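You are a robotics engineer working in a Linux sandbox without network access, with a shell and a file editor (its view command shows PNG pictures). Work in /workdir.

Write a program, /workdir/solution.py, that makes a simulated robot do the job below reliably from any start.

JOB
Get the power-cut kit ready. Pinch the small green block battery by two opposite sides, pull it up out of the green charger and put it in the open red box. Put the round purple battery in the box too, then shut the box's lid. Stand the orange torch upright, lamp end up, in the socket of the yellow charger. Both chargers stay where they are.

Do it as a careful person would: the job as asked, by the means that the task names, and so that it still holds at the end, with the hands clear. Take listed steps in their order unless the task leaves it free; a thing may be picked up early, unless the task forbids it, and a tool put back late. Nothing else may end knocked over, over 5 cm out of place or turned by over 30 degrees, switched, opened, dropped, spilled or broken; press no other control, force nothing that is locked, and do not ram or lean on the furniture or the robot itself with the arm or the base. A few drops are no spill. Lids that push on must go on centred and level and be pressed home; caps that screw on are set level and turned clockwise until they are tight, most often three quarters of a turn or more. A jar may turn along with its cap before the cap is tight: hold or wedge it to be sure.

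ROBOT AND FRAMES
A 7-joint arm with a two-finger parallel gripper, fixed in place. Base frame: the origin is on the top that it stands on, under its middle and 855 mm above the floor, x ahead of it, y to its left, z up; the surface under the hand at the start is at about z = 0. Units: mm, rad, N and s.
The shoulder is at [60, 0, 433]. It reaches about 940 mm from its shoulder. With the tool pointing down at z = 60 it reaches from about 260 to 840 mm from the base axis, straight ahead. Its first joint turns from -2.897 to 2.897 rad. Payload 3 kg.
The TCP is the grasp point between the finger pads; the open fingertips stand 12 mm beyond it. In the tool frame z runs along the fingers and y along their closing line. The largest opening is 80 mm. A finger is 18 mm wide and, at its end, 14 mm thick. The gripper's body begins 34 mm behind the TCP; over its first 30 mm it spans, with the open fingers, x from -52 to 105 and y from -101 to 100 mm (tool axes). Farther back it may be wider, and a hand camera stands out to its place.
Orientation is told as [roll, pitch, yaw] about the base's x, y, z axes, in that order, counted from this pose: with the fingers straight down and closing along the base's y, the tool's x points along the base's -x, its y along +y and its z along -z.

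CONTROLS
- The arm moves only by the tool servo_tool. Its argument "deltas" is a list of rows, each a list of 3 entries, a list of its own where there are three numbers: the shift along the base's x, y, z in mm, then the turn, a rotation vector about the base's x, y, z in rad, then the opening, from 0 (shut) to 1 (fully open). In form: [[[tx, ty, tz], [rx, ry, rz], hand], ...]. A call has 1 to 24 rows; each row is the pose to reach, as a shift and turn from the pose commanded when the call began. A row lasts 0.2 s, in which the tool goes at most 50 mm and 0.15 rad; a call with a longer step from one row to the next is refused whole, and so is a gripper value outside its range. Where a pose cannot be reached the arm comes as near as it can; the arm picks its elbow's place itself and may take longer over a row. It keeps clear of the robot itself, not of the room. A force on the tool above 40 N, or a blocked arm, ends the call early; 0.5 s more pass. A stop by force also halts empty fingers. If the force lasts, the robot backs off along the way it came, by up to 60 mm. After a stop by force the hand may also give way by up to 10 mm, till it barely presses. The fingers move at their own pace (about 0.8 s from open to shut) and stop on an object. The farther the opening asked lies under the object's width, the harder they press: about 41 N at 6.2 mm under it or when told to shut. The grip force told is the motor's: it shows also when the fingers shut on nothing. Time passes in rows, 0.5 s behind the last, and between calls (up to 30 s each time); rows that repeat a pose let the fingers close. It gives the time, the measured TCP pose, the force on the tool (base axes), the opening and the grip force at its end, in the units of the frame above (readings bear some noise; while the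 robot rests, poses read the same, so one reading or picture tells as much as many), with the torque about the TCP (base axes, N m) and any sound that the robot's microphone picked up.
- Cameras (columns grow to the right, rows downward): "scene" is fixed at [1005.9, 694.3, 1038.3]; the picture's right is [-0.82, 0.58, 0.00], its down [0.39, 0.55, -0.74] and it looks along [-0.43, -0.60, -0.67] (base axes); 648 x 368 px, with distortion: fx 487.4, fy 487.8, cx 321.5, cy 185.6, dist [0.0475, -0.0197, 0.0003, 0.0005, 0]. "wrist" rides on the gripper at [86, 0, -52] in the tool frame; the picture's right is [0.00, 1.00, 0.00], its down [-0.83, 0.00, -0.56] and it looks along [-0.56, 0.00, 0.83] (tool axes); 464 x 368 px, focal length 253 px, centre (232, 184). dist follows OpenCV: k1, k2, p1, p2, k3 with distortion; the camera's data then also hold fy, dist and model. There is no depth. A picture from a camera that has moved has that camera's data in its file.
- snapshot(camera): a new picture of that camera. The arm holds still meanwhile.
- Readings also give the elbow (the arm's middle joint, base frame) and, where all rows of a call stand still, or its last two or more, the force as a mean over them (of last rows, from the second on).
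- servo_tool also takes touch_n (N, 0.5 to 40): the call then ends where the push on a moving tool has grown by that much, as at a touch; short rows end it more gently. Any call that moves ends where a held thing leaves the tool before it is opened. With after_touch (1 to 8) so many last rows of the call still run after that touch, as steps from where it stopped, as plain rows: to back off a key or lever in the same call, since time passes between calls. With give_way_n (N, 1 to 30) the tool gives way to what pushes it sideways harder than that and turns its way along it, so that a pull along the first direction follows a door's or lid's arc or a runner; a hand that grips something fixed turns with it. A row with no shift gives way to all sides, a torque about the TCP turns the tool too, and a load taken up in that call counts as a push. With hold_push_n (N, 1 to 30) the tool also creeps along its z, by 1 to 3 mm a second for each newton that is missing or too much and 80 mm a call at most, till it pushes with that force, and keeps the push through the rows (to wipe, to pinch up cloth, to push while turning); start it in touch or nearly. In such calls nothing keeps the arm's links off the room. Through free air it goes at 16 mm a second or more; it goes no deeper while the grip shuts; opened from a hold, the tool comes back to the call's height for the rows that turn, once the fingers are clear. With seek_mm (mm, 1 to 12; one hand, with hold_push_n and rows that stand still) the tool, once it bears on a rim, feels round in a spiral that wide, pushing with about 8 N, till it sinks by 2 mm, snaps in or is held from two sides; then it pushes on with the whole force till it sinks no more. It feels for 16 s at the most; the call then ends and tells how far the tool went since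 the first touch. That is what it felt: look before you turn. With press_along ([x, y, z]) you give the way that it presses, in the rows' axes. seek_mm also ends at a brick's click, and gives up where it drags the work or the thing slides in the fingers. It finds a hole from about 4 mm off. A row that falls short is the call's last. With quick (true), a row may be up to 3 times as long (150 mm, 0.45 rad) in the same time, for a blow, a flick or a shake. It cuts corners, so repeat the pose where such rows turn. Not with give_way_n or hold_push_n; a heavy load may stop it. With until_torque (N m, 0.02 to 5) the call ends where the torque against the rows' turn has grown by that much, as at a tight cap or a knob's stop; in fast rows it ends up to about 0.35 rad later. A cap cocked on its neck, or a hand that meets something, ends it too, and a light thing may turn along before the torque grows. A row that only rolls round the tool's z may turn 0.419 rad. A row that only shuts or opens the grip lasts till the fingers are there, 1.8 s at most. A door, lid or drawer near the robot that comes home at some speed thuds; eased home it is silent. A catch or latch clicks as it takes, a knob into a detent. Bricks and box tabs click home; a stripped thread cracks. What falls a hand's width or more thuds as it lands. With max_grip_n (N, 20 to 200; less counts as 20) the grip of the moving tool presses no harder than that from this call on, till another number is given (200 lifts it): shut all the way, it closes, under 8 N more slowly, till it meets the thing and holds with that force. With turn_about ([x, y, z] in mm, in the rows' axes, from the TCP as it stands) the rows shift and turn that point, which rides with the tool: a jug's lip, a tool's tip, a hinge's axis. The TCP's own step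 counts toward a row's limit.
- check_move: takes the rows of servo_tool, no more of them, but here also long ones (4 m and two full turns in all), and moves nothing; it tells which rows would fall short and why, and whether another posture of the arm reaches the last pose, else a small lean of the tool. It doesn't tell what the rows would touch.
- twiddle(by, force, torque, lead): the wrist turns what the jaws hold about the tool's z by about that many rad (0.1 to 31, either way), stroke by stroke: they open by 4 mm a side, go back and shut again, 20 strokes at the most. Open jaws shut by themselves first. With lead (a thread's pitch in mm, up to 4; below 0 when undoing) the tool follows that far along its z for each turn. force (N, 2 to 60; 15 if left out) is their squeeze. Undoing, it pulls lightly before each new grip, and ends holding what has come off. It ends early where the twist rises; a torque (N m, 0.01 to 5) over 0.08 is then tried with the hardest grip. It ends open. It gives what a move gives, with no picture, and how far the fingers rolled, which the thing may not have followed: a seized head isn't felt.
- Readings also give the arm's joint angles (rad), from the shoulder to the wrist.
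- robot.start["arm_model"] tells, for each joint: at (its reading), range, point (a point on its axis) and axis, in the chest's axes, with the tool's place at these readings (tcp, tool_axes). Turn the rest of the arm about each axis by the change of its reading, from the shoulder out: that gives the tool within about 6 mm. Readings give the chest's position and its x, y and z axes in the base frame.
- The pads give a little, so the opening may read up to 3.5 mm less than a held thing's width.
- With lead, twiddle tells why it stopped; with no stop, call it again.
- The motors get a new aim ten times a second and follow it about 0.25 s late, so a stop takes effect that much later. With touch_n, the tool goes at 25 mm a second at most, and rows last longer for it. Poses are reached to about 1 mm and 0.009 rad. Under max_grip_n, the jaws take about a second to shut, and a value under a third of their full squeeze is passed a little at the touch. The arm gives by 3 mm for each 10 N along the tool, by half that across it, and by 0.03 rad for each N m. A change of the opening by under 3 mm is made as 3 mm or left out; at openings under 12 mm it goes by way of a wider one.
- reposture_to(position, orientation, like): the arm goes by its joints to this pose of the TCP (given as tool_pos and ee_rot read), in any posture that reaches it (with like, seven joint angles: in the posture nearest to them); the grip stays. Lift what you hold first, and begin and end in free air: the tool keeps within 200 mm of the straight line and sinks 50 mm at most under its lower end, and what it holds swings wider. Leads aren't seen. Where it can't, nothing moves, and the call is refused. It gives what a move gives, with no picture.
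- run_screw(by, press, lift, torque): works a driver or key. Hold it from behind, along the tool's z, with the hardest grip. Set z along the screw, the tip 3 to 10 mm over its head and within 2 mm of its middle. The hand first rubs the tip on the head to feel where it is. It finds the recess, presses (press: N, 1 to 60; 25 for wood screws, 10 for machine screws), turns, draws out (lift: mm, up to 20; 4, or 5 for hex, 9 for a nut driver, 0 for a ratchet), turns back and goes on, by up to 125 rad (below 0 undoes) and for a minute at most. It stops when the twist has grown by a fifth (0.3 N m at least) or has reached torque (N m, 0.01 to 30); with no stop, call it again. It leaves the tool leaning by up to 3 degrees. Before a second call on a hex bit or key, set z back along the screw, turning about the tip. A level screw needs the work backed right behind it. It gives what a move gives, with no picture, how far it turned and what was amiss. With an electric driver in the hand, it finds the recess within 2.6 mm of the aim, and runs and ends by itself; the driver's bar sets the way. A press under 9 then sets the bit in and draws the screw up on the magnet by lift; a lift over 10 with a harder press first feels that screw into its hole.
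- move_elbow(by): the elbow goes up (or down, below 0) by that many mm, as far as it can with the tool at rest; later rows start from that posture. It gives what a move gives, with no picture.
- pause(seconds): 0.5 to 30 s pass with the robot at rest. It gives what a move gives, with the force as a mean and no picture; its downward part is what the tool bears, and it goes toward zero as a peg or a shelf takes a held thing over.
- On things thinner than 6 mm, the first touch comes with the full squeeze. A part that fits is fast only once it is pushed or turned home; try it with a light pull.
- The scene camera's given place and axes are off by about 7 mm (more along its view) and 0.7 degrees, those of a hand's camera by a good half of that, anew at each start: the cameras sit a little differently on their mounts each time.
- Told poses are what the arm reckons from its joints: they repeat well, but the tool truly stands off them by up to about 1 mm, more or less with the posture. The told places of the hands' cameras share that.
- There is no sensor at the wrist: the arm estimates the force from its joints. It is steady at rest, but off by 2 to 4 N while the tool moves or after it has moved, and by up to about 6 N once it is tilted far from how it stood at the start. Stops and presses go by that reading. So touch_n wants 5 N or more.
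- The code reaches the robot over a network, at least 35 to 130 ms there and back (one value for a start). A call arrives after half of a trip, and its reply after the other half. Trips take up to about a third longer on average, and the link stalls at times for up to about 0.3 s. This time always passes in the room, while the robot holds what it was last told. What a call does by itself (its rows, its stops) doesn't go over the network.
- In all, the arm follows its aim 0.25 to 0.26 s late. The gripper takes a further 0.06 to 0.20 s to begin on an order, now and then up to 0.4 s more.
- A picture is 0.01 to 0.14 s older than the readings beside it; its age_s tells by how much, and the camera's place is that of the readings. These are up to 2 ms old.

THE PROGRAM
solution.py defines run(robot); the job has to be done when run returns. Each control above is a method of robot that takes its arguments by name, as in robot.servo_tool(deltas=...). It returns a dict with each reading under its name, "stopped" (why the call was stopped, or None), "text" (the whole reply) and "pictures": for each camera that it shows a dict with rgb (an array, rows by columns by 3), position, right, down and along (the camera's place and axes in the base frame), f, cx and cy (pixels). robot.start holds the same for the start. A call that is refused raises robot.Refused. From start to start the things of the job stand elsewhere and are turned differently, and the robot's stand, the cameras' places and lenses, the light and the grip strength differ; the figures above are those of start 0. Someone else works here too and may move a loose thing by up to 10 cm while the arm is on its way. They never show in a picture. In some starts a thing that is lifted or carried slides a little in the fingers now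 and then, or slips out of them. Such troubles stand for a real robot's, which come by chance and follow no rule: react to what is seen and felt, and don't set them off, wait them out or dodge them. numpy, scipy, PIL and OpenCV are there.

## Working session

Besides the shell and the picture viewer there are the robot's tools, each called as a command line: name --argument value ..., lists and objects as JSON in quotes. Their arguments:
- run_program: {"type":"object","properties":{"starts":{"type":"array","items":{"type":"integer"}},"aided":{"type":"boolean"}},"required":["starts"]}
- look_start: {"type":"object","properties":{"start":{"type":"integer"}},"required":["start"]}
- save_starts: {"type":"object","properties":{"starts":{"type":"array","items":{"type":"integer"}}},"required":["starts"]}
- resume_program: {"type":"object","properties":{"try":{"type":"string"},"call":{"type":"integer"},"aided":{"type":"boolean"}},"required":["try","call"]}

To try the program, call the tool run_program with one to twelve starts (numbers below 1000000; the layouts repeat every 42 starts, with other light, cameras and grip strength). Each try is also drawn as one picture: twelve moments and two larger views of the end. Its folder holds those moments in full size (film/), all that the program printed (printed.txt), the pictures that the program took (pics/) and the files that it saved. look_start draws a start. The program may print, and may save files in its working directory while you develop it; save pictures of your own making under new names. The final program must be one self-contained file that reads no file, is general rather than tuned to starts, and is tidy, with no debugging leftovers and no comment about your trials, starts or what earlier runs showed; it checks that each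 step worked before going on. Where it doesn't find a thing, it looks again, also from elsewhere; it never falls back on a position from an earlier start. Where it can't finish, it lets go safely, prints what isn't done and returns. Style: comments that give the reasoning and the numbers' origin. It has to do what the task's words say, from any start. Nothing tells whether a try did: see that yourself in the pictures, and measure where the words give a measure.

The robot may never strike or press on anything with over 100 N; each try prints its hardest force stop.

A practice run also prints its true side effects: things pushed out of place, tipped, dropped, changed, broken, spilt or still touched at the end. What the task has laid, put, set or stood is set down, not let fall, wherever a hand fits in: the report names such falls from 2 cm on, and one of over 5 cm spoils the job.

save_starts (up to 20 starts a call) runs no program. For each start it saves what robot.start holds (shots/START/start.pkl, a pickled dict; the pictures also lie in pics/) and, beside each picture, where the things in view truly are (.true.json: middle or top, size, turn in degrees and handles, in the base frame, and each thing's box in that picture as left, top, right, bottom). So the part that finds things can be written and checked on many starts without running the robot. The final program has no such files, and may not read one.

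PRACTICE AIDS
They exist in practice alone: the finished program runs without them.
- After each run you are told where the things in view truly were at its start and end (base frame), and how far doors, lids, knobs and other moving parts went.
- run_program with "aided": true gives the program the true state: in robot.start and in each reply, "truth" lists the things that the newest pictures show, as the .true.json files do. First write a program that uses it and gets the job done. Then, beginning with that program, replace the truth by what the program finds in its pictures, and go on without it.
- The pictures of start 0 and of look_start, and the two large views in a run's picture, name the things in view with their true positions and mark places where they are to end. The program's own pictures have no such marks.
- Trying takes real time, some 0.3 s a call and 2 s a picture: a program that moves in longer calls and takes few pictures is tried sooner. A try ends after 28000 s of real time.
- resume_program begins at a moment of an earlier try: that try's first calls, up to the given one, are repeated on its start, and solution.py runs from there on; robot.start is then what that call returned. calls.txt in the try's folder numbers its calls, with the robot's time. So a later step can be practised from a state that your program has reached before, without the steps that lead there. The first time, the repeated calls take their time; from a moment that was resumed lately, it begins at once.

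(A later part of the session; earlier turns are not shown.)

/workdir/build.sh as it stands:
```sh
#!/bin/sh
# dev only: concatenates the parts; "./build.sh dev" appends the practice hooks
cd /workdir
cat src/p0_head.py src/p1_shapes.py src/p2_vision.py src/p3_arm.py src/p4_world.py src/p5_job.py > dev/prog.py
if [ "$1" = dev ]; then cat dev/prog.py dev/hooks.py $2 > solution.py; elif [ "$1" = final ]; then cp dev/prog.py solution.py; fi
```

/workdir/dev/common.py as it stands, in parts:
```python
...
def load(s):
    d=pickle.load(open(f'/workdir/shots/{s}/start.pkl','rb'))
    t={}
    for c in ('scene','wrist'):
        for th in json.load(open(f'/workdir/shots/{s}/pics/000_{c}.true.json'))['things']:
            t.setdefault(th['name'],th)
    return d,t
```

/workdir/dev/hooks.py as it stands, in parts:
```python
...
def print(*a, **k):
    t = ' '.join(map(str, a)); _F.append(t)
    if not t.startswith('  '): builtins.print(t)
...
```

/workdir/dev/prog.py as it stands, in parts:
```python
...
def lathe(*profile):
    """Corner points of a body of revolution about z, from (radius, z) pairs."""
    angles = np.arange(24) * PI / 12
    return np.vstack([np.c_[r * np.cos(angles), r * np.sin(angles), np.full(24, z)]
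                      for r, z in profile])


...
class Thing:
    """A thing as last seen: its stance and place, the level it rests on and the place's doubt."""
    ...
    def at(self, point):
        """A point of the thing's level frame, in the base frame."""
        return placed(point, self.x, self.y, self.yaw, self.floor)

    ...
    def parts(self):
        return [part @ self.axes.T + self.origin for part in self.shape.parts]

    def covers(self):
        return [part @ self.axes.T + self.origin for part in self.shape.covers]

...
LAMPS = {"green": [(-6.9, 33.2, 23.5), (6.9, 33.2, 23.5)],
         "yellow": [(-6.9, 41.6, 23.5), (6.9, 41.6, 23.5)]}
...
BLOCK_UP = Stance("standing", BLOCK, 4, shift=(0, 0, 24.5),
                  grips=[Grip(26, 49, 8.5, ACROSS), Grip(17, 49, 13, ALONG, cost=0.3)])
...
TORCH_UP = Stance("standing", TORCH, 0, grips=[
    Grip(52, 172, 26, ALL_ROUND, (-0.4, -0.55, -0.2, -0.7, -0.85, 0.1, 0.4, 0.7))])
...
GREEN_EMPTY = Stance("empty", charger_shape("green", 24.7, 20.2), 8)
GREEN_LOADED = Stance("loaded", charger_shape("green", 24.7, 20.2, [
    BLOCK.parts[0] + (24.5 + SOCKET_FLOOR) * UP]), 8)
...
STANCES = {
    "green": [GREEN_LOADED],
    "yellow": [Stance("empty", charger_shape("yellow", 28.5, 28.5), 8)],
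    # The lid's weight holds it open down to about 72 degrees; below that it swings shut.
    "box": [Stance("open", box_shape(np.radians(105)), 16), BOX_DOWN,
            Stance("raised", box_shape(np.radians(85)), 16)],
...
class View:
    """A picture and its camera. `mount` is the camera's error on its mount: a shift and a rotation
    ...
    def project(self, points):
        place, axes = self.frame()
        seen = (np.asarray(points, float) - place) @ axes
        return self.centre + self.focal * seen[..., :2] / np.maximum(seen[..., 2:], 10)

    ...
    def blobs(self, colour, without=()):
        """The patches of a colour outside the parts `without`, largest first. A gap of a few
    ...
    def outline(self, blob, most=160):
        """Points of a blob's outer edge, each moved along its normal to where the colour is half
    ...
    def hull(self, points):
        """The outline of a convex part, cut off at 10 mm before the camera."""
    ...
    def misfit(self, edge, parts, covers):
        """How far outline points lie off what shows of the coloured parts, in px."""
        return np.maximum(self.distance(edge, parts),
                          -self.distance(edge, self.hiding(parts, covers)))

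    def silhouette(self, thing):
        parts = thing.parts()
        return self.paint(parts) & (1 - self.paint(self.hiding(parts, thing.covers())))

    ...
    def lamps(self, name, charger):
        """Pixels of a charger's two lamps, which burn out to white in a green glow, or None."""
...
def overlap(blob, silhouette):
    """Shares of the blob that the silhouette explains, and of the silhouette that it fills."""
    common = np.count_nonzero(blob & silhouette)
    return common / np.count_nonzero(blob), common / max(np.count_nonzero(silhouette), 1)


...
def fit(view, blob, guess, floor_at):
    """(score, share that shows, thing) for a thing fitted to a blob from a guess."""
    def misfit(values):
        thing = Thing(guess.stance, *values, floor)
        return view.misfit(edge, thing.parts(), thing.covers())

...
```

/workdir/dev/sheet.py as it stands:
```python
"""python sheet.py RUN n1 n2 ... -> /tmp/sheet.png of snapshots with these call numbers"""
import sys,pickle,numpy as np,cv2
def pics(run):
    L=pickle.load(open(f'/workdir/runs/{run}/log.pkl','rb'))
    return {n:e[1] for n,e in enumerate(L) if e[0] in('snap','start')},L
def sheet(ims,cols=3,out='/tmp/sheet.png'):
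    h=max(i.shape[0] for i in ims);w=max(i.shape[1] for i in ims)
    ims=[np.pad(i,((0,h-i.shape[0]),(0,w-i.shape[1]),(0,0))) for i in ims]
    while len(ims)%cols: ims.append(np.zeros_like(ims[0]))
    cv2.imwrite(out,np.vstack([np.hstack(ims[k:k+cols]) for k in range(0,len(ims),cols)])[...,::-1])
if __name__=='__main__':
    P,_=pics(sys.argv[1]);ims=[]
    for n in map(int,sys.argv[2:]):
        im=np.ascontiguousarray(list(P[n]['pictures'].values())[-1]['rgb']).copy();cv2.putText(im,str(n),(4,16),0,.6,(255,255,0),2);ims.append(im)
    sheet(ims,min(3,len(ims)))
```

```bash
cd /workdir; cat dev/hooks.py; grep -n "load\|TRUE\|BELIES\|cal \|torch" runs/011_start0/trace.txt | tail -42 | cut -c1-190
```

```text
# ======================= dev hooks (never in the final file) =======================
import pickle, time, traceback, builtins
_F = []
def print(*a, **k):
    t = ' '.join(map(str, a)); _F.append(t)
    if not t.startswith('  '): builtins.print(t)
_LOG = []
_TRUTH = {}
_T0 = time.process_time()
def _truth(reply):
    for t in reply.get('truth', []) or []:
        r = np.radians
        n = t['name']
        new = None
        if n == 'charged spare battery': new = ('block', (*t['centre'], r(t['yaw']) + PI, t.get('tilt')))
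        if n == 'battery charger':
            c = np.array(t['centre'], float); y = r(t['yaw']) + PI
            c = c - 17 * heading(y + PI / 2); new = ('green', (*c, y, 0))
        if n == 'torch charger cradle': new = ('yellow', (*t['top'], r(t['yaw']) + PI, 0))
        if n == 'orange torch': new = ('torch', (*t['centre'], 0, t.get('tilt')))
        if n == 'torch battery': new = ('cell', (*t['centre'], r(t['yaw']) + PI / 2, t.get('tilt')))
        if n == 'lunch box': new = ('box', (*t['centre'], r(t['yaw']), t.get('tilt')))
        if new:
            old = _TRUTH.get(new[0])
            if old and np.hypot(old[0] - new[1][0], old[1] - new[1][1]) > 3:
                print(f'      TRUE {new[0]} now {np.round(new[1][:3])} tilt {new[1][4]} (was {np.round(old[:3])})')
            _TRUTH[new[0]] = new[1]
class _Spy:
    def __init__(s, r):
        s.r = r; s.start = r.start; s.Refused = r.Refused; s.n = 0; _truth(r.start); _LOG.append(('start', r.start))
    def reposture_to(s, **k): return s.servo_tool(f='reposture_to', **k)
    def servo_tool(s, f='servo_tool', **k):
        rep = getattr(s.r, f)(**k); s.n += 1; _LOG.append(('servo', {a: b for a, b in rep.items() if a != 'text'}, k))
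        extra = {a: b for a, b in rep.items() if ('lean' in a or a == 'heard' or 'press of' in a)}
        print(f"   [{s.n}]{'S' * (f[0] == 'r')} t{rep['clock']:.0f} {np.round(rep['tool_pos']).astype(int)} {np.round(rep['ee_rot'],2)} q{np.round(rep['joint angles'],1)} w{rep['gripper_width']} F{np.round(rep['wrist_force'])}", (rep['stopped'] or '')[-45:], extra or '')
        return rep
    def snapshot(s, **k):
        rep = s.r.snapshot(**k); s.n += 1; _LOG.append(('snap', rep, k)); _truth(rep); return rep
    def __getattr__(s, a):
        return getattr(s.r, a)
def _err(name, t):
    if name not in _TRUTH: return f'{name}({t.x:.0f},{t.y:.0f},{np.degrees(t.yaw):.0f}) d{t.doubt:.0f} {t.stance.name}'
    T = _TRUTH[name]; c = t.origin + (86 * t.axes[:, 2] if name == 'torch' else 0)
    return f'{name}({c[0]-T[0]:.1f},{c[1]-T[1]:.1f},{np.degrees(wrap(t.yaw-T[3])):.0f}) d{t.doubt:.0f}' + ('' if t.stance is STANCES[name][0] else ' ' + t.stance.name)
_upd = World.update
def _update(s, view, held=None):
    seen = _upd(s, view, held)
    cam = 'wrist' if view.mount is s.mounts['wrist'] else 'scene'
    if _LOG[-1][0] == 'snap': _LOG[-1][1]['cal'] = (view.mount.copy(), view.doubt, dict(_TRUTH))
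    print(f'   [{s.robot.n}] {cam}:', '; '.join(_err(n, t) for n, t in seen.items()))
    if cam == 'wrist' and any(x[0] is view for x in s.sightings):
        print('        cal', np.round(view.mount[:3], 1), np.round(np.degrees(view.mount[3:]), 2), [(x[1][0], x[3] is not None) for x in s.sightings if x[0] is view], '; '.join(_err(n, s.things[n]) for n in CHARGERS if n in s.things))
    return seen
World.update = _update
_ml = Load.measure
def _measure(load, view, pose):
    r = _ml(load, view, pose); t = load.thing(pose)
    _LOG[-1][1]['load'] = (load.name, load.taken, load.stance is TORCH_UP, pose.copy(), view.mount.copy())
    c = t.origin + 86 * t.axes[:, 2] * (load.name == 'torch')
    print(f'        load sunk {r:.1f} axis', np.round(t.axes[:, 2], 3), 'centre', np.round(c, 1), 'true', _TRUTH.get(load.name))
    return r
Load.measure = _measure
_bel = View.belies
def _belies(v, t):
    r = _bel(v, t)
    if r: print('        BELIES', t.shape.colour, np.round(t.place))
    return r
View.belies = _belies
_run = run
def run(robot):
    try:
        _run(_Spy(robot))
    except Exception:
        print(traceback.format_exc())
    print('cpu', round(time.process_time() - _T0))
    open('trace.txt', 'w').write('\n'.join(_F))
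    pickle.dump(_LOG, open('log.pkl', 'wb'))
29:   [24] scene: box(0.2,-1.5,-0) d20; yellow(0.6,-1.1,-1) d20; torch(1.2,-1.6,0) d20; cell(2.3,-1.9,-6) d20; green(1.8,-0.2,0) d20
36:        load sunk -2.7 axis [ 0.023 -0.022  0.999] centre [ 678.5 -160.9  113.4] true (678.0, -161.0, 111.0, 0, 0)
41:      TRUE torch now [700.  81. 108.] tilt 2 (was [ 678. -161.  111.])
43:        load sunk -1.7 axis [-0.003 -0.005  1.   ] centre [700.5  80.8 110.1] true (700.0, 81.0, 108.0, 0, 2)
50:      TRUE torch now [701.  78.  86.] tilt 0 (was [700.  81. 108.])
51:   [42] scene: yellow(0.6,-2.6,-1) d18; torch(1.2,0.5,0) d15; cell(-2.3,3.8,26) d20
52:   [43] wrist: torch(2.3,0.2,0) d6; cell(-0.7,-1.6,-5) d3; green(2.9,7.0,82) d10
57:   [48] scene: box(-0.6,-0.7,-0) d11; yellow(0.9,1.0,-0) d11; torch(0.8,1.4,0) d11; cell(1.5,0.4,-5) d11; green(1.4,1.2,0) d12
63:   [54] scene: box(-1.0,-0.9,-0) d11; yellow(-0.2,0.4,-0) d11; torch(0.2,0.8,0) d11; cell(0.8,-0.4,-5) d11
64:        load sunk 0.0 axis [0. 0. 1.] centre [ 550.6 -218.6   87.4] true (551.0, -221.0, 88.0, np.float64(6.283185307179586), 0)
67:      TRUE block now [438. -60.  92.] tilt 0 (was [ 551. -221.   88.])
68:   [57] scene: box(-1.7,-1.3,-0) d11; yellow(-0.1,0.3,-0) d11; torch(0.2,0.9,0) d11; cell(0.8,-0.2,-5) d11
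69:        load sunk 0.0 axis [-0.002  0.004  1.   ] centre [440.  -59.1  91.6] true (438.0, -60.0, 92.0, np.float64(5.131268000863329), 0)
76:   [64] scene: box(-1.5,-1.4,-0) d11; yellow(0.3,0.5,0) d11; torch(0.4,0.9,0) d11; cell(0.9,-0.3,-4) d11
81:   [69] scene: box(-0.7,-1.1,-0) d11; yellow(-0.1,0.4,-0) d11; torch(0.0,0.8,0) d11; cell(4.4,3.5,8) d16
82:   [70] wrist: torch(38.7,62.8,60) d3 lying; cell(6.1,1.4,1) d2
87:   [75] scene: box(-0.7,-0.7,-0) d11; yellow(-0.5,-0.2,-1) d12; torch(0.5,1.0,0) d11
88:   [76] wrist: torch(5.5,7.5,0) d5
90:      TRUE cell now [485.  23.  91.] tilt 14 (was [699. -70.  41.])
91:   [78] scene: box(-1.9,-1.4,-1) d14; yellow(0.1,0.5,-0) d11; torch(0.5,0.8,0) d11
98:   [85] scene: box(-1.2,-1.0,-0) d11; yellow(-0.3,0.4,-1) d11; torch(0.2,1.0,0) d11; cell(0.1,0.7,-2) d11
101:   [88] scene: box(-0.9,-0.8,-0) d11; yellow(-0.1,0.3,-0) d11; torch(0.6,0.5,0) d11; cell(-1.4,-1.0,-9) d11
102:   [89] wrist: box(-0.1,-0.7,-1) d3; torch(3.8,-1.6,0) d14; cell(3.3,-0.8,-1) d3; block(-0.2,-0.8,-5) d9
105:   [92] scene: box(-2.0,-0.8,-1) d12; yellow(-0.3,0.3,-1) d11; torch(0.4,0.9,0) d11; cell(-1.4,-1.1,-8) d11
106:        BELIES orange [707.  86.   0.]
112:   [98] scene: box(-2.3,-1.9,-0) d11 down; yellow(-0.0,0.4,-0) d11; torch(0.4,1.1,0) d11
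113:   [99] wrist: box(-0.2,-1.4,-0) d3 down; torch(7.4,-0.4,0) d3
118:   [104] scene: box(-1.3,-1.4,0) d11 down; yellow(-1.0,-1.1,-1) d11; torch(-0.1,1.1,0) d11
123:   [109] scene: box(-2.4,-0.7,-1) d11 down; yellow(-0.5,-0.2,-1) d15; torch(0.3,0.8,0) d11
124:   [110] wrist: torch(0.5,-2.9,0) d2
130:        load sunk 19.7 axis [0.008 0.012 1.   ] centre [701.4  73.3  91. ] true (702.0, 77.0, 87.0, 0, 0)
136:the torch in its charger: the torch has slid in the fingers
139:   [123] scene: box(-1.2,-1.2,-0) d11 down; yellow(-1.0,-1.0,-1) d11; torch(-0.2,0.8,0) d11
143:   [127] scene: box(-1.9,-0.8,-1) d11 down; yellow(0.4,1.2,-1) d13; torch(-0.1,1.4,0) d11
144:   [128] wrist: torch(-0.4,-3.2,0) d2
150:        load sunk -5.0 axis [0.009 0.005 1.   ] centre [701.4  72.6 116.5] true (702.0, 76.0, 112.0, 0, 0)
154:      TRUE torch now [ 794. -221.  142.] tilt 1 (was [702.  76. 112.])
156:        load sunk -5.2 axis [0.001 0.007 1.   ] centre [ 790.9 -219.8  147.3] true (794.0, -220.0, 142.0, 0, 1)
177:      TRUE torch now [ 791. -217.   99.] tilt 0 (was [ 794. -220.  142.])
178:   [158] scene: box(-1.0,-1.3,0) d11 down; yellow(-0.3,0.0,-2) d16; torch(1.6,0.4,0) d11
179:   [159] wrist: yellow(1.6,-0.5,-1) d10; torch(2.3,-3.2,0) d3
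181:   [161] scene: box(-1.3,-1.5,0) d11 down; yellow(-0.3,0.1,-2) d16; torch(1.5,-0.7,0) d11
```

```bash
cd /workdir/dev; python sheet.py 011_start0 70 76 99 110 128 140 2>&1 | tail -3; sed -n 150,182p ../runs/011_start0/trace.txt | cut -c1-150
```

```text
    im=np.ascontiguousarray(list(P[n]['pictures'].values())[-1]['rgb']).copy();cv2.putText(im,str(n),(4,16),0,.6,(255,255,0),2);ims.append(im)
                                 ~^^^
KeyError: 140
        load sunk -5.0 axis [0.009 0.005 1.   ] centre [701.4  72.6 116.5] true (702.0, 76.0, 112.0, 0, 0)
   [134] wrist: 
   [135] t210 [747 -72 192] [ 0.  -0.4  0.4] q[-0.3  0.7  0.2  1.9  0.3  0.3 -0.9] w51.5 F[ 1. -0. -2.]  
   [136] t213 [ 791 -219  207] [-0.02 -0.41 -0.26] q[-0.1  0.8 -0.2  1.6  0.4  0.3 -0.3] w51.5 F[ 1.  1. -3.]  
      TRUE torch now [ 794. -221.  142.] tilt 1 (was [702.  76. 112.])
   [137] scene: box(-1.3,-1.1,0) d11 down; yellow(0.2,0.6,-1) d11
        load sunk -5.2 axis [0.001 0.007 1.   ] centre [ 790.9 -219.8  147.3] true (794.0, -220.0, 142.0, 0, 1)
   [138] wrist: 
   [139] t214 [ 792 -220  206] [-0.01 -0.4  -0.27] q[-0.1  0.8 -0.2  1.6  0.4  0.4 -0.3] w51.5 F[ 1.  1. -2.]  
   [140] t217 [ 792 -220  185] [-0.01 -0.4  -0.27] q[-0.1  0.9 -0.2  1.6  0.4  0.3 -0.3] w51.5 F[1. 0. 1.]  the row's line, as far along as the tool g
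   [141] t218 [ 792 -220  185] [-0.01 -0.4  -0.27] q[-0.1  0.9 -0.2  1.6  0.4  0.3 -0.3] w51.5 F[ 2. -1.  0.]  the row's line, as far along as the too
   [142] t219 [ 791 -220  195] [-0.01 -0.4  -0.27] q[-0.1  0.8 -0.2  1.6  0.4  0.3 -0.3] w51.5 F[ 1.  0. -4.]  
   [143] t220 [ 795 -219  195] [-0.01 -0.41 -0.26] q[-0.1  0.8 -0.2  1.6  0.4  0.3 -0.3] w51.5 F[ 1.  0. -2.]  
   [144] t222 [ 796 -220  185] [-0.01 -0.41 -0.26] q[-0.1  0.9 -0.2  1.6  0.4  0.3 -0.3] w51.5 F[ 2. -1.  0.]  the row's line, as far along as the too
   [145] t224 [ 796 -220  185] [-0.01 -0.41 -0.26] q[-0.1  0.9 -0.2  1.6  0.4  0.3 -0.3] w51.5 F[ 0. -0. -1.]  the row's line, as far along as the too
   [146] t225 [ 795 -220  194] [-0.01 -0.41 -0.26] q[-0.1  0.9 -0.2  1.6  0.4  0.3 -0.3] w51.5 F[ 2.  1. -3.]  
   [147] t226 [ 793 -216  195] [-0.01 -0.41 -0.26] q[-0.1  0.8 -0.2  1.6  0.4  0.3 -0.3] w51.5 F[ 1. -0. -1.]  
   [148] t228 [ 794 -217  185] [-0.01 -0.41 -0.27] q[-0.1  0.9 -0.2  1.6  0.4  0.3 -0.3] w51.5 F[ 0.  0. -1.]  the row's line, as far along as the too
   [149] t230 [ 794 -216  185] [-0.01 -0.41 -0.27] q[-0.1  0.9 -0.2  1.6  0.4  0.3 -0.3] w51.5 F[ 1. -2. -0.]  the row's line, as far along as the too
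   [150] t231 [ 793 -216  194] [-0.02 -0.41 -0.26] q[-0.1  0.8 -0.2  1.6  0.4  0.3 -0.3] w51.5 F[ 1. -1. -4.]  
   [151] t232 [ 790 -216  195] [-0.01 -0.41 -0.26] q[-0.1  0.8 -0.2  1.6  0.4  0.3 -0.3] w51.5 F[ 2.  0. -4.]  
   [152] t234 [ 789 -217  183] [-0.01 -0.41 -0.26] q[-0.1  0.9 -0.2  1.6  0.4  0.3 -0.3] w51.5 F[ 3. -1. -1.]  the row's line, as far along as the too
   [153] t236 [ 789 -217  164] [-0.01 -0.41 -0.26] q[-0.1  0.9 -0.2  1.6  0.4  0.3 -0.3] w51.5 F[ 1.  0. -1.]  the row's line, as far along as the too
   [154] t238 [ 789 -217  164] [-0.01 -0.41 -0.27] q[-0.1  0.9 -0.2  1.6  0.4  0.3 -0.3] w51.5 F[1. 0. 2.]  the row's line, as far along as the tool g
   [155] t239 [ 789 -217  164] [-0.01 -0.41 -0.27] q[-0.1  0.9 -0.2  1.6  0.4  0.3 -0.3] w77.4 F[1. 0. 1.]  
   [156] t241 [ 789 -217  229] [-0.01 -0.41 -0.27] q[-0.1  0.8 -0.2  1.6  0.4  0.4 -0.3] w77.4 F[ 2. -0. -1.]  
   [157] t243 [ 772 -138  229] [ 0.    0.25 -0.  ] q[-0.   1.  -0.2  1.   0.1  1.4 -0.2] w77.4 F[1. 1. 0.]  
      TRUE torch now [ 791. -217.   99.] tilt 0 (was [ 794. -220.  142.])
   [158] scene: box(-1.0,-1.3,0) d11 down; yellow(-0.3,0.0,-2) d16; torch(1.6,0.4,0) d11
   [159] wrist: yellow(1.6,-0.5,-1) d10; torch(2.3,-3.2,0) d3
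   [160] t247 [504 -21 286] [ 0.    0.59 -0.52] q[ 0.1  0.2 -0.3  2.1  0.3  1.3  0.2] w77.4 F[ 2. -0.  1.]  
   [161] scene: box(-1.3,-1.5,0) d11 down; yellow(-0.3,0.1,-2) d16; torch(1.5,-0.7,0) d11
   [162] wrist: box(0.5,-0.6,-1) d3 down
```

View /tmp/sheet.png

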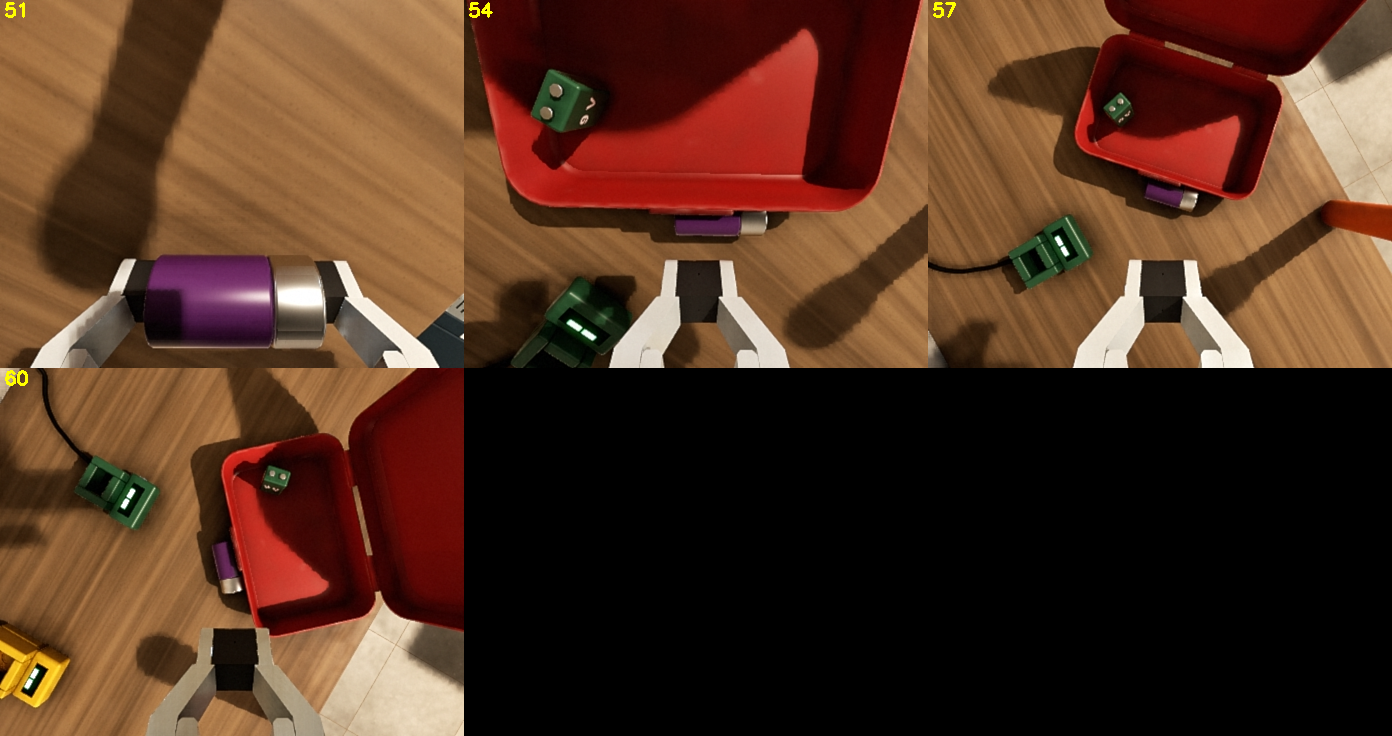

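```bash
cd /workdir/dev; python sheet.py 011_start0 70 76 99 110 128 138 2>&1 | tail -3; grep "cal " ../runs/011_start0/trace.txt | cut -c1-170
```

```text
        cal [ 0.1  1.4 -3.1] [-0.09 -0.03 -0.03] [('g', False)] green(-1.5,-0.3,0) d10; yellow(8.7,4.6,-1) d31
        cal [ 1.7  1.8 -2.5] [-0.12  0.07 -0.01] [('g', False)] green(0.9,-0.3,0) d2; yellow(9.0,4.8,-1) d31
```

View /tmp/sheet.png

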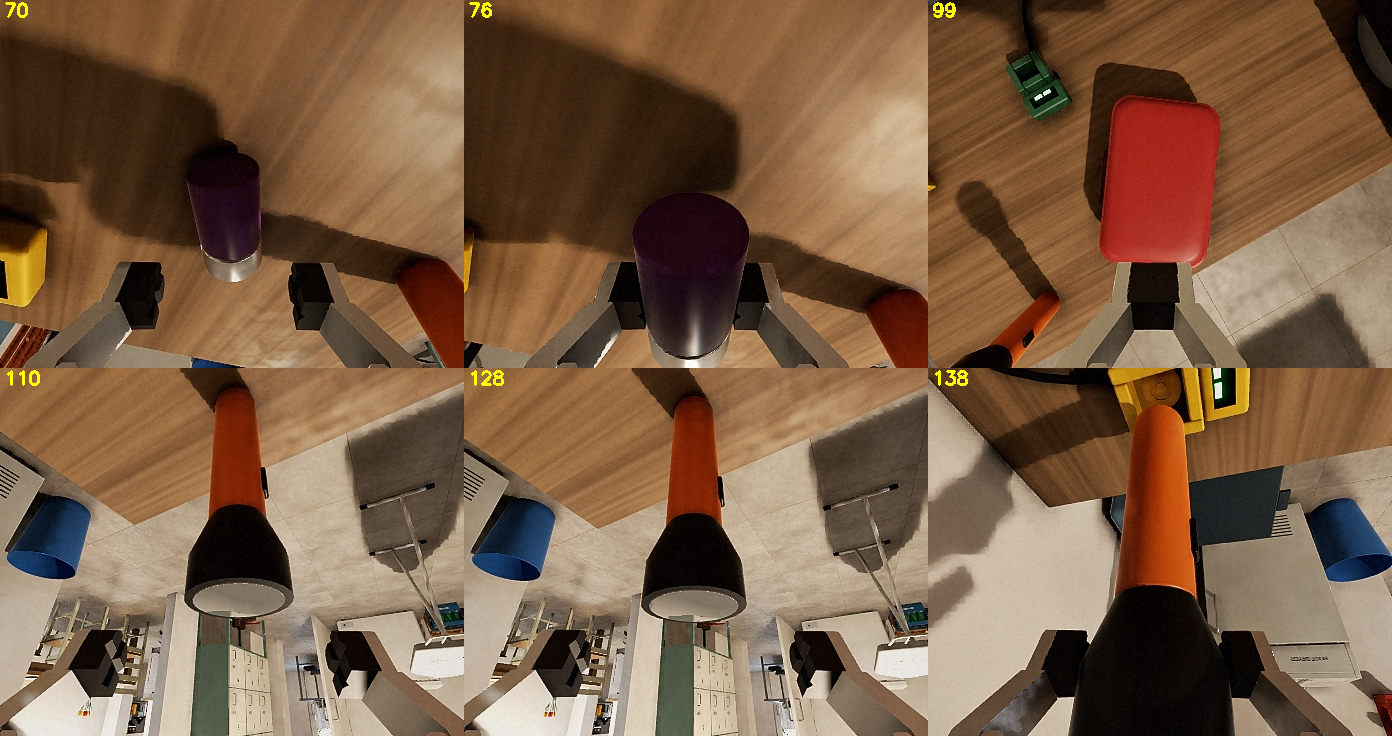

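```bash
cd /workdir/dev; sed -n 1,30p ../runs/011_start0/trace.txt | cut -c1-170; python sheet.py 011_start0 0 4 8 11 14 17 2>&1 | tail -1; ls
```

```text
   [0] scene: box(8.8,2.4,-0) d31; yellow(9.2,5.2,1) d31; green(10.5,5.8,-1) d31; torch(9.5,3.9,0) d31; cell(10.6,3.4,-5) d31
   [0] wrist: box(-1.9,-0.9,-1) d21; torch(-2.7,-2.7,0) d12; cell(-17.8,-10.6,179) d12
   [1] t3 [592 -31 339] [-0.    0.13  0.15] q[ 0.2  0.1 -0.2  2.1  0.   1.  -0.2] w80.0 F[ 0. -2. -0.]  
   [2] t5 [682 -83 228] [0.   0.25 0.3 ] q[ 0.1  0.6 -0.2  1.7  0.   1.1 -0.4] w80.0 F[-0.  2.  0.]  
   [3] t6 [ 660 -120  220] [-0.    0.25  0.29] q[ 0.   0.6 -0.2  1.8  0.   1.  -0.5] w80.0 F[ 2. -1. -1.]  
   [4] scene: box(9.7,3.1,-0) d31; yellow(9.0,4.8,-1) d31; green(11.4,5.3,1) d36; torch(9.3,3.5,0) d31; cell(10.4,4.5,-1) d31
   [5] wrist: green(-3.2,-2.6,-1) d20; torch(-0.1,-3.3,0) d11; cell(1.6,-2.1,-2) d12
   [6] t10 [630 -70 314] [-0.    0.09 -0.44] q[ 0.1  0.3 -0.3  2.   0.1  0.9  0.2] w80.0 F[ 3. -2. -1.]  
   [7] t11 [624 -23 263] [-0.    0.05 -0.54] q[ 0.2  0.3 -0.3  2.1  0.1  0.8  0.4] w80.0 F[1. 0. 0.]  
   [8] t13 [ 519 -103  253] [ 0.   -0.1  -1.25] q[ 0.3  0.1 -0.5  2.5 -0.1  0.5  1.1] w80.0 F[3. 0. 1.]  
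   [9] scene: box(9.2,2.9,-0) d31; yellow(8.7,4.6,-1) d31; green(11.2,6.2,1) d31; torch(9.9,4.6,0) d31; cell(10.5,4.7,-1) d31
   [10] wrist: green(-2.1,1.3,0) d11; torch(-0.7,-0.2,0) d11; cell(1.2,1.2,-1) d12
        cal [ 0.1  1.4 -3.1] [-0.09 -0.03 -0.03] [('g', False)] green(-1.5,-0.3,0) d10; yellow(8.7,4.6,-1) d31
   [11] t17 [481 -59 324] [ 0.    0.21 -0.47] q[ 0.3 -0.1 -0.4  2.5  0.   1.   0.3] w80.0 F[ 2. -0. -2.]  
   [12] t19 [557 -58 230] [ 0.    0.35 -0.09] q[ 0.3  0.4 -0.4  2.1  0.2  1.  -0.2] w80.0 F[ 2.  1. -2.]  
   [13] t22 [583 -79 195] [-0.01  0.9   1.29] q[ 0.5  0.6 -0.4  2.1 -0.7  1.1 -0.7] w80.0 F[ 2. -0.  1.]  
   [14] scene: box(9.3,2.9,-0) d31; yellow(9.0,4.8,-1) d31; torch(9.5,4.0,0) d31; cell(10.6,4.3,-3) d31
   [15] wrist: green(2.8,-1.5,-0) d11; torch(6.2,-1.4,0) d11; cell(-9.4,-7.7,-179) d13
        cal [ 1.7  1.8 -2.5] [-0.12  0.07 -0.01] [('g', False)] green(0.9,-0.3,0) d2; yellow(9.0,4.8,-1) d31
   [16] t26 [ 799 -104  219] [0.   0.9  1.57] q[ 0.3  1.  -0.4  1.3 -0.7  1.1 -1.1] w80.0 F[ 1.  1. -1.]  
   [17] t27 [ 800 -103  155] [-0.    0.9   1.57] q[ 0.3  1.1 -0.4  1.2 -0.7  1.1 -1.1] w80.0 F[-1. -1. -1.]  
   [18] scene: box(9.3,2.7,-0) d31; cell(10.8,3.6,-4) d32
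   [19] wrist: yellow(1.2,0.9,-0) d8
   [20] t31 [450  60 327] [0.   0.59 0.53] q[ 0.5  0.  -0.3  2.3 -0.2  1.4 -0.2] w80.0 F[4. 2. 1.]  
   [21] scene: box(9.7,3.0,-0) d31; yellow(9.0,4.6,-1) d31; torch(9.7,4.5,0) d31; cell(10.8,3.2,-6) d31; green(11.0,6.2,0) d31
   [22] wrist: box(-0.1,-0.5,-1) d3; torch(2.5,-2.4,0) d7; green(1.5,-3.6,-0) d4
the block battery in the box: the arm finds no free way
   [23] t37 [ 665 -148  204] [ 0.   -0.4  -0.79] q[ 0.4  0.6 -0.6  2.2  0.3  0.2  0.4] w80.0 F[ 1. -0.  1.]  
   [24] scene: box(0.2,-1.5,-0) d20; yellow(0.6,-1.1,-1) d20; torch(1.2,-1.6,0) d20; cell(2.3,-1.9,-6) d20; green(1.8,-0.2,0) d20
   [25] wrist: 
KeyError: 8
col.py
common.py
ed.py
f1.txt
f2.txt
fake.py
fall.sh
fall.txt
fitns.py
hooks.py
kin.py
layouts.txt
lib0.py
lib1.py
m_scene0.png
m_scene12.png
m_scene24.png
m_scene36.png
m_wrist0.png
m_wrist12.png
m_wrist24.png
m_wrist36.png
plan.py
prog.py
sheet.py
t1.py
t_contact.py
t_dims.py
t_dims2.py
t_find.py
t_mask.py
t_room.py
v.png
v2.png
```

```bash
cd /workdir/dev; python sheet.py 011_start0 0 5 10 15 19 25 2>&1 | tail -1; cat t_find.py; cat common.py
```

```text
from common import *
import time,sys
exec(''.join(open(f'../src/{n}.py').read() for n in('p0_head','p1_shapes','p2_vision')))
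def truth_of(t):
    g=t['charged spare battery'];y=t['torch charger cradle'];T=t['orange torch'];D=t['torch battery'];B=t['lunch box']
    r=np.radians
    return {'green':(*g['centre'][:2],r(g['yaw'])+PI),'yellow':(*y['top'][:2],r(y['yaw'])+PI),'torch':(*T['centre'][:2],0),'cell':(*D['centre'][:2],r(D['yaw'])+PI/2),'box':(*B['centre'][:2],r(B['yaw']))}
if __name__=='__main__':
  for s in range(46):
    d,t=load(s);tr=truth_of(t);line=f'{s:2d}'
    for cam in('scene','wrist'):
        t0=time.time();v=View(d['pictures'][cam],np.zeros(6),5)
        for n in tr:
            f=find(v,STANCES[n],None,lambda p:250<np.hypot(p[0]-60,p[1])<980)
            if f is None: line+=f' {n[0]}:   --   '
            else: line+=f' {n[0]}:{np.hypot(f.x-tr[n][0],f.y-tr[n][1]):3.0f}/{np.degrees(wrap(f.yaw-tr[n][2])):4.0f}'+('' if f.stance is STANCES[n][0] else '!')
        line+=f' {time.time()-t0:.1f}s |'
    print(line)
import pickle, json, numpy as np, cv2, glob, os
def load(s):
    d=pickle.load(open(f'/workdir/shots/{s}/start.pkl','rb'))
    t={}
    for c in ('scene','wrist'):
        for th in json.load(open(f'/workdir/shots/{s}/pics/000_{c}.true.json'))['things']:
            t.setdefault(th['name'],th)
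    return d,t
```

View /tmp/sheet.png

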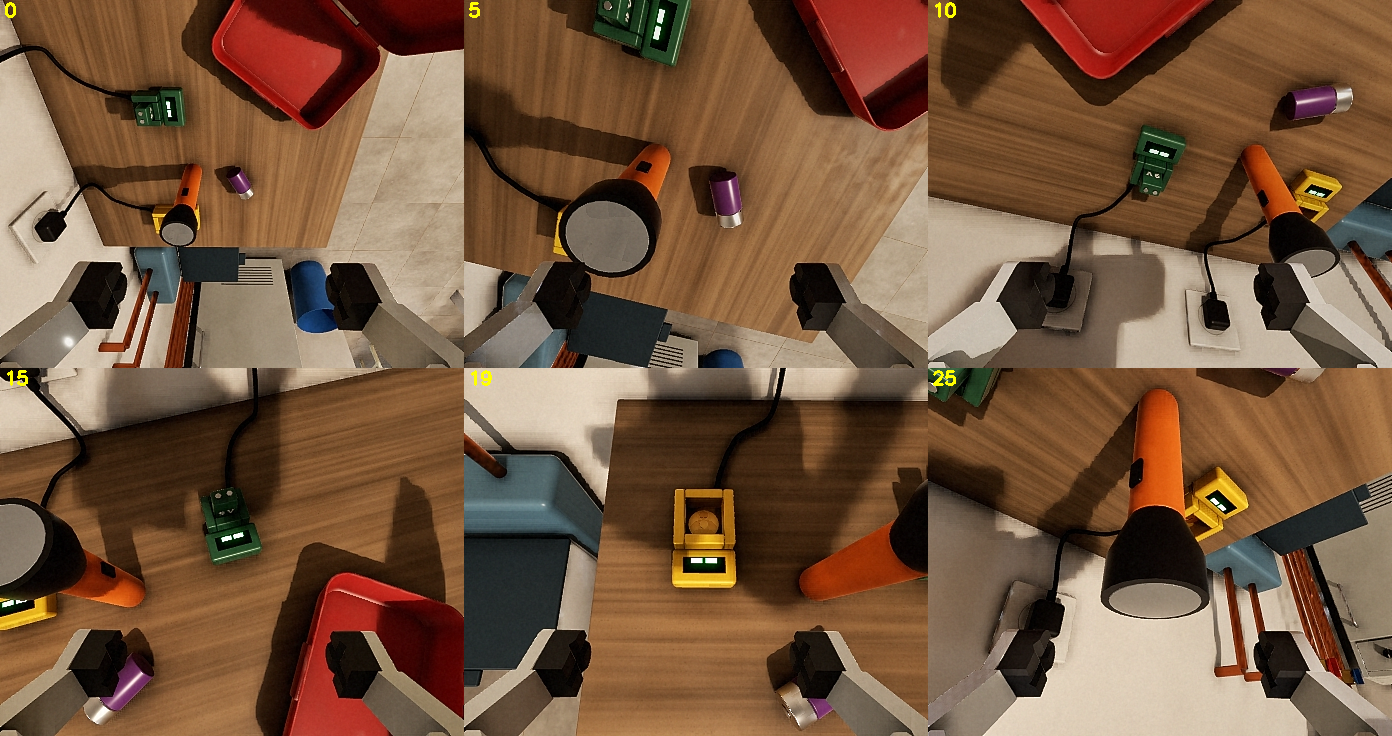

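```bash
cd /workdir; ./build.sh; cat > dev/vb.py <<'E'
"""vision debug: python vb.py RUN N name -> scores, /tmp/v.png"""
import sys,pickle
from prog import *
np.set_printoptions(suppress=True,linewidth=200,precision=2)
def logs(run): return pickle.load(open(f'/workdir/runs/{run}/log.pkl','rb'))
def view_of(e,mount=None):
    rep=e[1];cam=list(rep['pictures'])[-1];m,d,T=rep.get('cal',(np.zeros(6),10,None))
    return View(rep['pictures'][cam],m.copy() if mount is None else mount,d),T,cam
def true_thing(name,T,loaded=None):
    t=T[name]
    if name=='green':
        b=T.get('block');ld=b is not None and np.hypot(b[0]-t[0],b[1]-t[1])<8 and b[2]<45
        return Thing(GREEN_LOADED if ld else GREEN_EMPTY,t[0],t[1],t[3])
    if name=='torch': return Thing(TORCH_UP,t[0],t[1],0,round(t[2]-86))
    if name=='cell': return Thing(STANCES['cell'][0],t[0],t[1],t[3],round(t[2]-16))
    if name=='block': return Thing(BLOCK_UP,t[0],t[1],t[3],round(t[2]-24.5))
    return Thing(STANCES[name][0],t[0],t[1],t[3])
if __name__=='__main__':
    L=logs(sys.argv[1]);ims=[]
    for a in sys.argv[2:]:
        n,name=a.split(':');v,T,cam=view_of(L[int(n)])
        T=T or next(e[1]['cal'][2] for e in L if 'cal' in e[1])
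        th=true_thing(name,T);im=cv2.resize(v.rgb,None,fx=2,fy=2,interpolation=cv2.INTER_NEAREST)
        blob=max(v.blobs(th.shape.colour),key=lambda b:overlap(b,v.silhouette(th))[1]);edge=v.outline(blob)
        sc,sh,f=fit(v,blob,th,lambda p:th.floor)
        print(a,'score %.2f share %.2f'%(sc,sh),'overlap',np.array(overlap(blob,v.silhouette(f))),'on_edge %.2f'%np.mean(np.abs(v.misfit(edge,f.parts(),f.covers()))<1.5),'err',f.place-th.place,'true on_edge %.2f'%np.mean(np.abs(v.misfit(edge,th.parts(),th.covers()))<1.5))
        for t,c in((th,(0,255,255)),(f,(255,0,255))):
            for p in t.parts()+t.covers(): cv2.polylines(im,[np.round((np.clip(v.hull(p),-3e3,3e3)*2+.5)*8).astype(np.int32)],True,c,1,cv2.LINE_AA,3)
        for p in edge: cv2.circle(im,tuple(np.round(p*2+.5).astype(int).tolist()),1,(255,255,255),-1)
        ys,xs=np.nonzero(blob);c=np.array([ys.mean(),xs.mean()])*2;c=np.clip(c.astype(int),200,np.array(im.shape[:2])-200)
        ims.append(im[c[0]-200:c[0]+200,c[1]-200:c[1]+200])
    from sheet import sheet;sheet(ims,min(4,len(ims)),'/tmp/v.png')
E
cd dev; python vb.py 011_start0 25:torch 0:green 19:yellow 110:torch 128:torch 99:torch 15:cell 10:green
```

```text
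25:torch score 0.00 share 0.00 overlap [0.91 0.96] on_edge 0.41 err [ 2.35 -0.26  0.  ] true on_edge 0.16
0:green score 0.00 share 0.00 overlap [1.   0.75] on_edge 0.46 err [-1.8  -2.58  0.  ] true on_edge 0.30
19:yellow score 0.39 share 0.58 overlap [0.99 0.58] on_edge 0.51 err [1.23 0.9  0.  ] true on_edge 0.39
110:torch score 0.59 share 0.99 overlap [0.91 0.99] on_edge 0.65 err [ 0.57 -2.92  0.  ] true on_edge 0.35
128:torch score 0.60 share 1.00 overlap [0.91 1.  ] on_edge 0.67 err [-0.47 -3.43  0.  ] true on_edge 0.43
99:torch score 0.64 share 0.81 overlap [0.94 0.93] on_edge 0.71 err [ 7.51 -0.77  0.  ] true on_edge 0.28
15:cell score 0.00 share 0.00 overlap [1.   0.62] on_edge 0.45 err [5.14 2.54 0.  ] true on_edge 0.30
10:green score 0.73 share 0.82 overlap [1.   0.82] on_edge 0.81 err [-1.65 -0.4   0.  ] true on_edge 0.73
```

View /tmp/v.png

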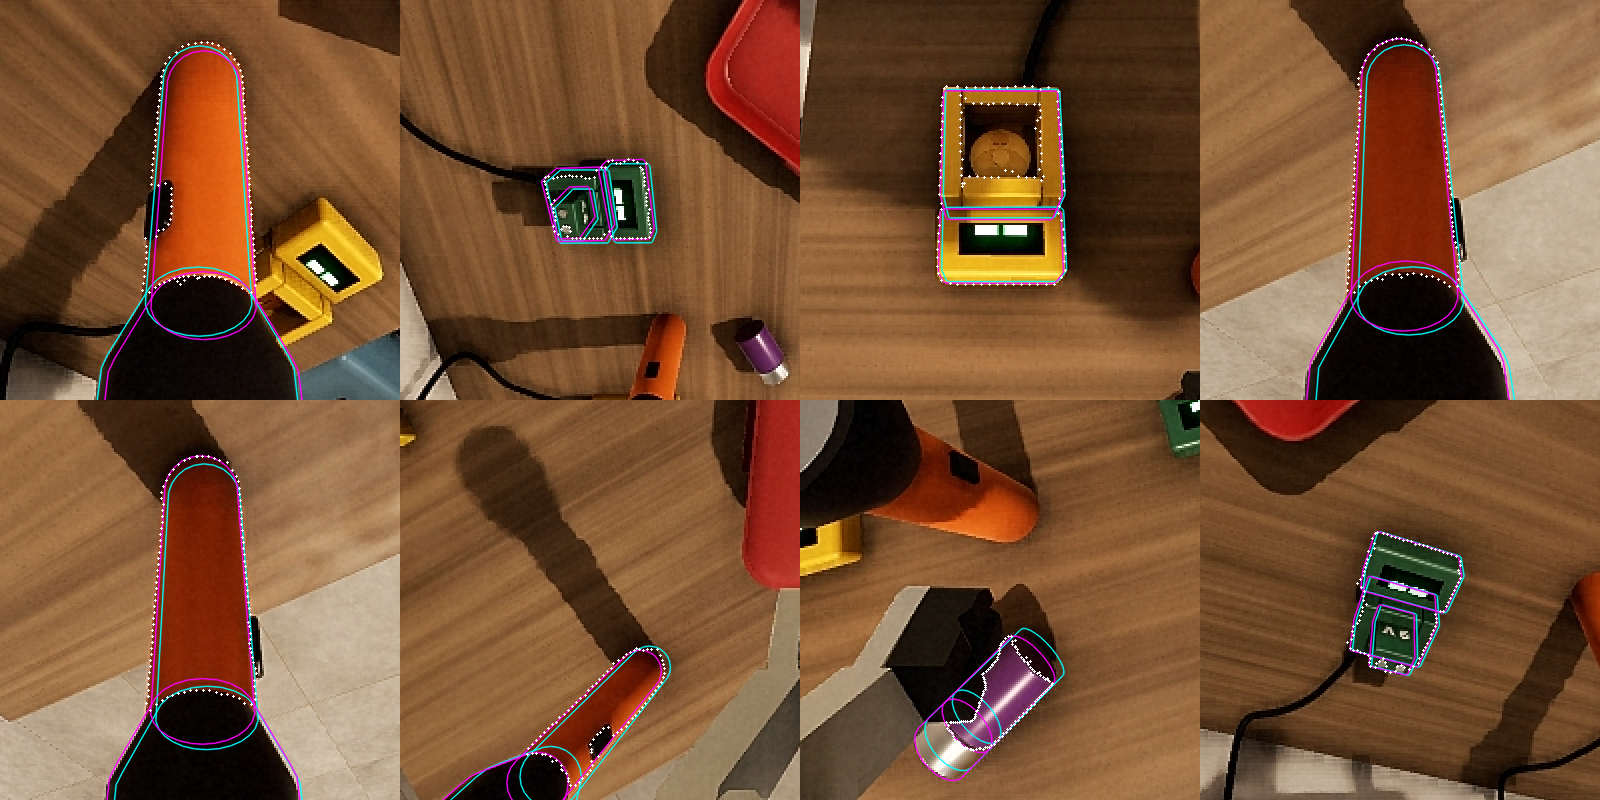

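```bash
cd /workdir/dev; cat > t_dims3.py <<'E'
from vb import *
from scipy.optimize import least_squares
import prog as P,sys
runs=sys.argv[1:]
data=[]
for ri,run in enumerate(runs):
    L=logs(run);m=np.zeros(6)
    for n,e in enumerate(L):
        if e[0]!='snap' or 'cal' not in e[1] or 'wrist' not in e[1]['pictures']: continue
        v,T,cam=view_of(e);names={t['name'] for t in e[1]['truth']}
        for name,tn in(('torch','orange torch'),('yellow','torch charger cradle'),('green','battery charger'),('cell','torch battery')):
            if tn not in names or name not in T: continue
            th=true_thing(name,T)
            if th.floor>6: continue
            sil=v.silhouette(th);bl=[b for b in v.blobs(th.shape.colour) if overlap(b,sil)[0]>.7 and overlap(b,sil)[1]>.55]
            if not bl or sil.sum()<500: continue
            edge=v.outline(bl[0],60);lam=v.lamps(name,th) if name in LAMPS else None
            data.append((ri,v,name,th,edge,lam,n))
print(len(data),[sum(d[2]==k for d in data) for k in('torch','yellow','green','cell')])
def shapes(p):
    r,neck,bev,rc,zc=p[:5]
    return {'torch':([lathe((r-bev,0),(r,bev),(r,neck))],[lathe((r,neck),(26,151),(26,172))]),
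            'cell':([lathe((rc,-29.5),(rc,zc))],[lathe((rc,zc),(rc,28))])}
def res(x):
    S=shapes(x);out=[];M=x[5:].reshape(-1,7)
    for ri,v,name,th,edge,lam,n in data:
        v.mount=M[ri,:6]*[1,1,1,.01,.01,.01]
        if name in S: parts,cov=[[q@th.axes.T+th.origin for q in s] for s in S[name]]
        else: parts,cov=th.parts(),[]
        out.append(v.misfit(edge,parts,cov)-M[ri,6])
        if lam is not None: out.append(2*(v.project(th.at(LAMPS[name]))-lam).ravel())
    out.append((M/[3,3,4,.6,.6,.6,.3]).ravel()*3)
    return np.concatenate(out)
x0=np.r_[16,124,2,16,12,np.zeros(7*len(runs))]
r=least_squares(res,x0,loss='cauchy',f_scale=.8,diff_step=None,x_scale=1,max_nfev=25)
print('r neck bevel rc zc',r.x[:5]);print(r.x[5:].reshape(-1,7))
for ri,run in enumerate(runs): print(run,[e[1]['cal'][0] for e in logs(run) if 'cal' in e[1] and 'wrist' in e[1]['pictures']][-1]*[1,1,1,100,100,100])
E
time python t_dims3.py 011_start0 011_start1 011_start7 011_start8
```

```text
132 [28, 24, 51, 29]
r neck bevel rc zc [ 17.26 127.29   2.35  16.46  13.15]
[[ 3.57  0.44  2.73 -0.27 -0.21 -0.79 -0.38]
 [-1.02  0.25 -3.91  0.29 -0.25 -0.61 -0.64]
 [ 2.65  3.56  2.62  0.22  0.36  0.09 -0.55]
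 [-3.98 -4.28  3.56 -0.96 -0.02 -0.02 -0.88]]
011_start0 [ 1.72  1.8  -2.45 -0.21  0.13 -0.02]
011_start1 [-1.04 -0.75 -5.95  0.13 -0.08 -0.58]
011_start7 [ 3.29  1.81  0.7  -0.4   0.25 -0.2 ]
011_start8 [-3.32 -2.58  0.35 -0.35  0.03 -0.29]
real	0m11.315s
user	0m12.298s
sys	0m0.506s
```

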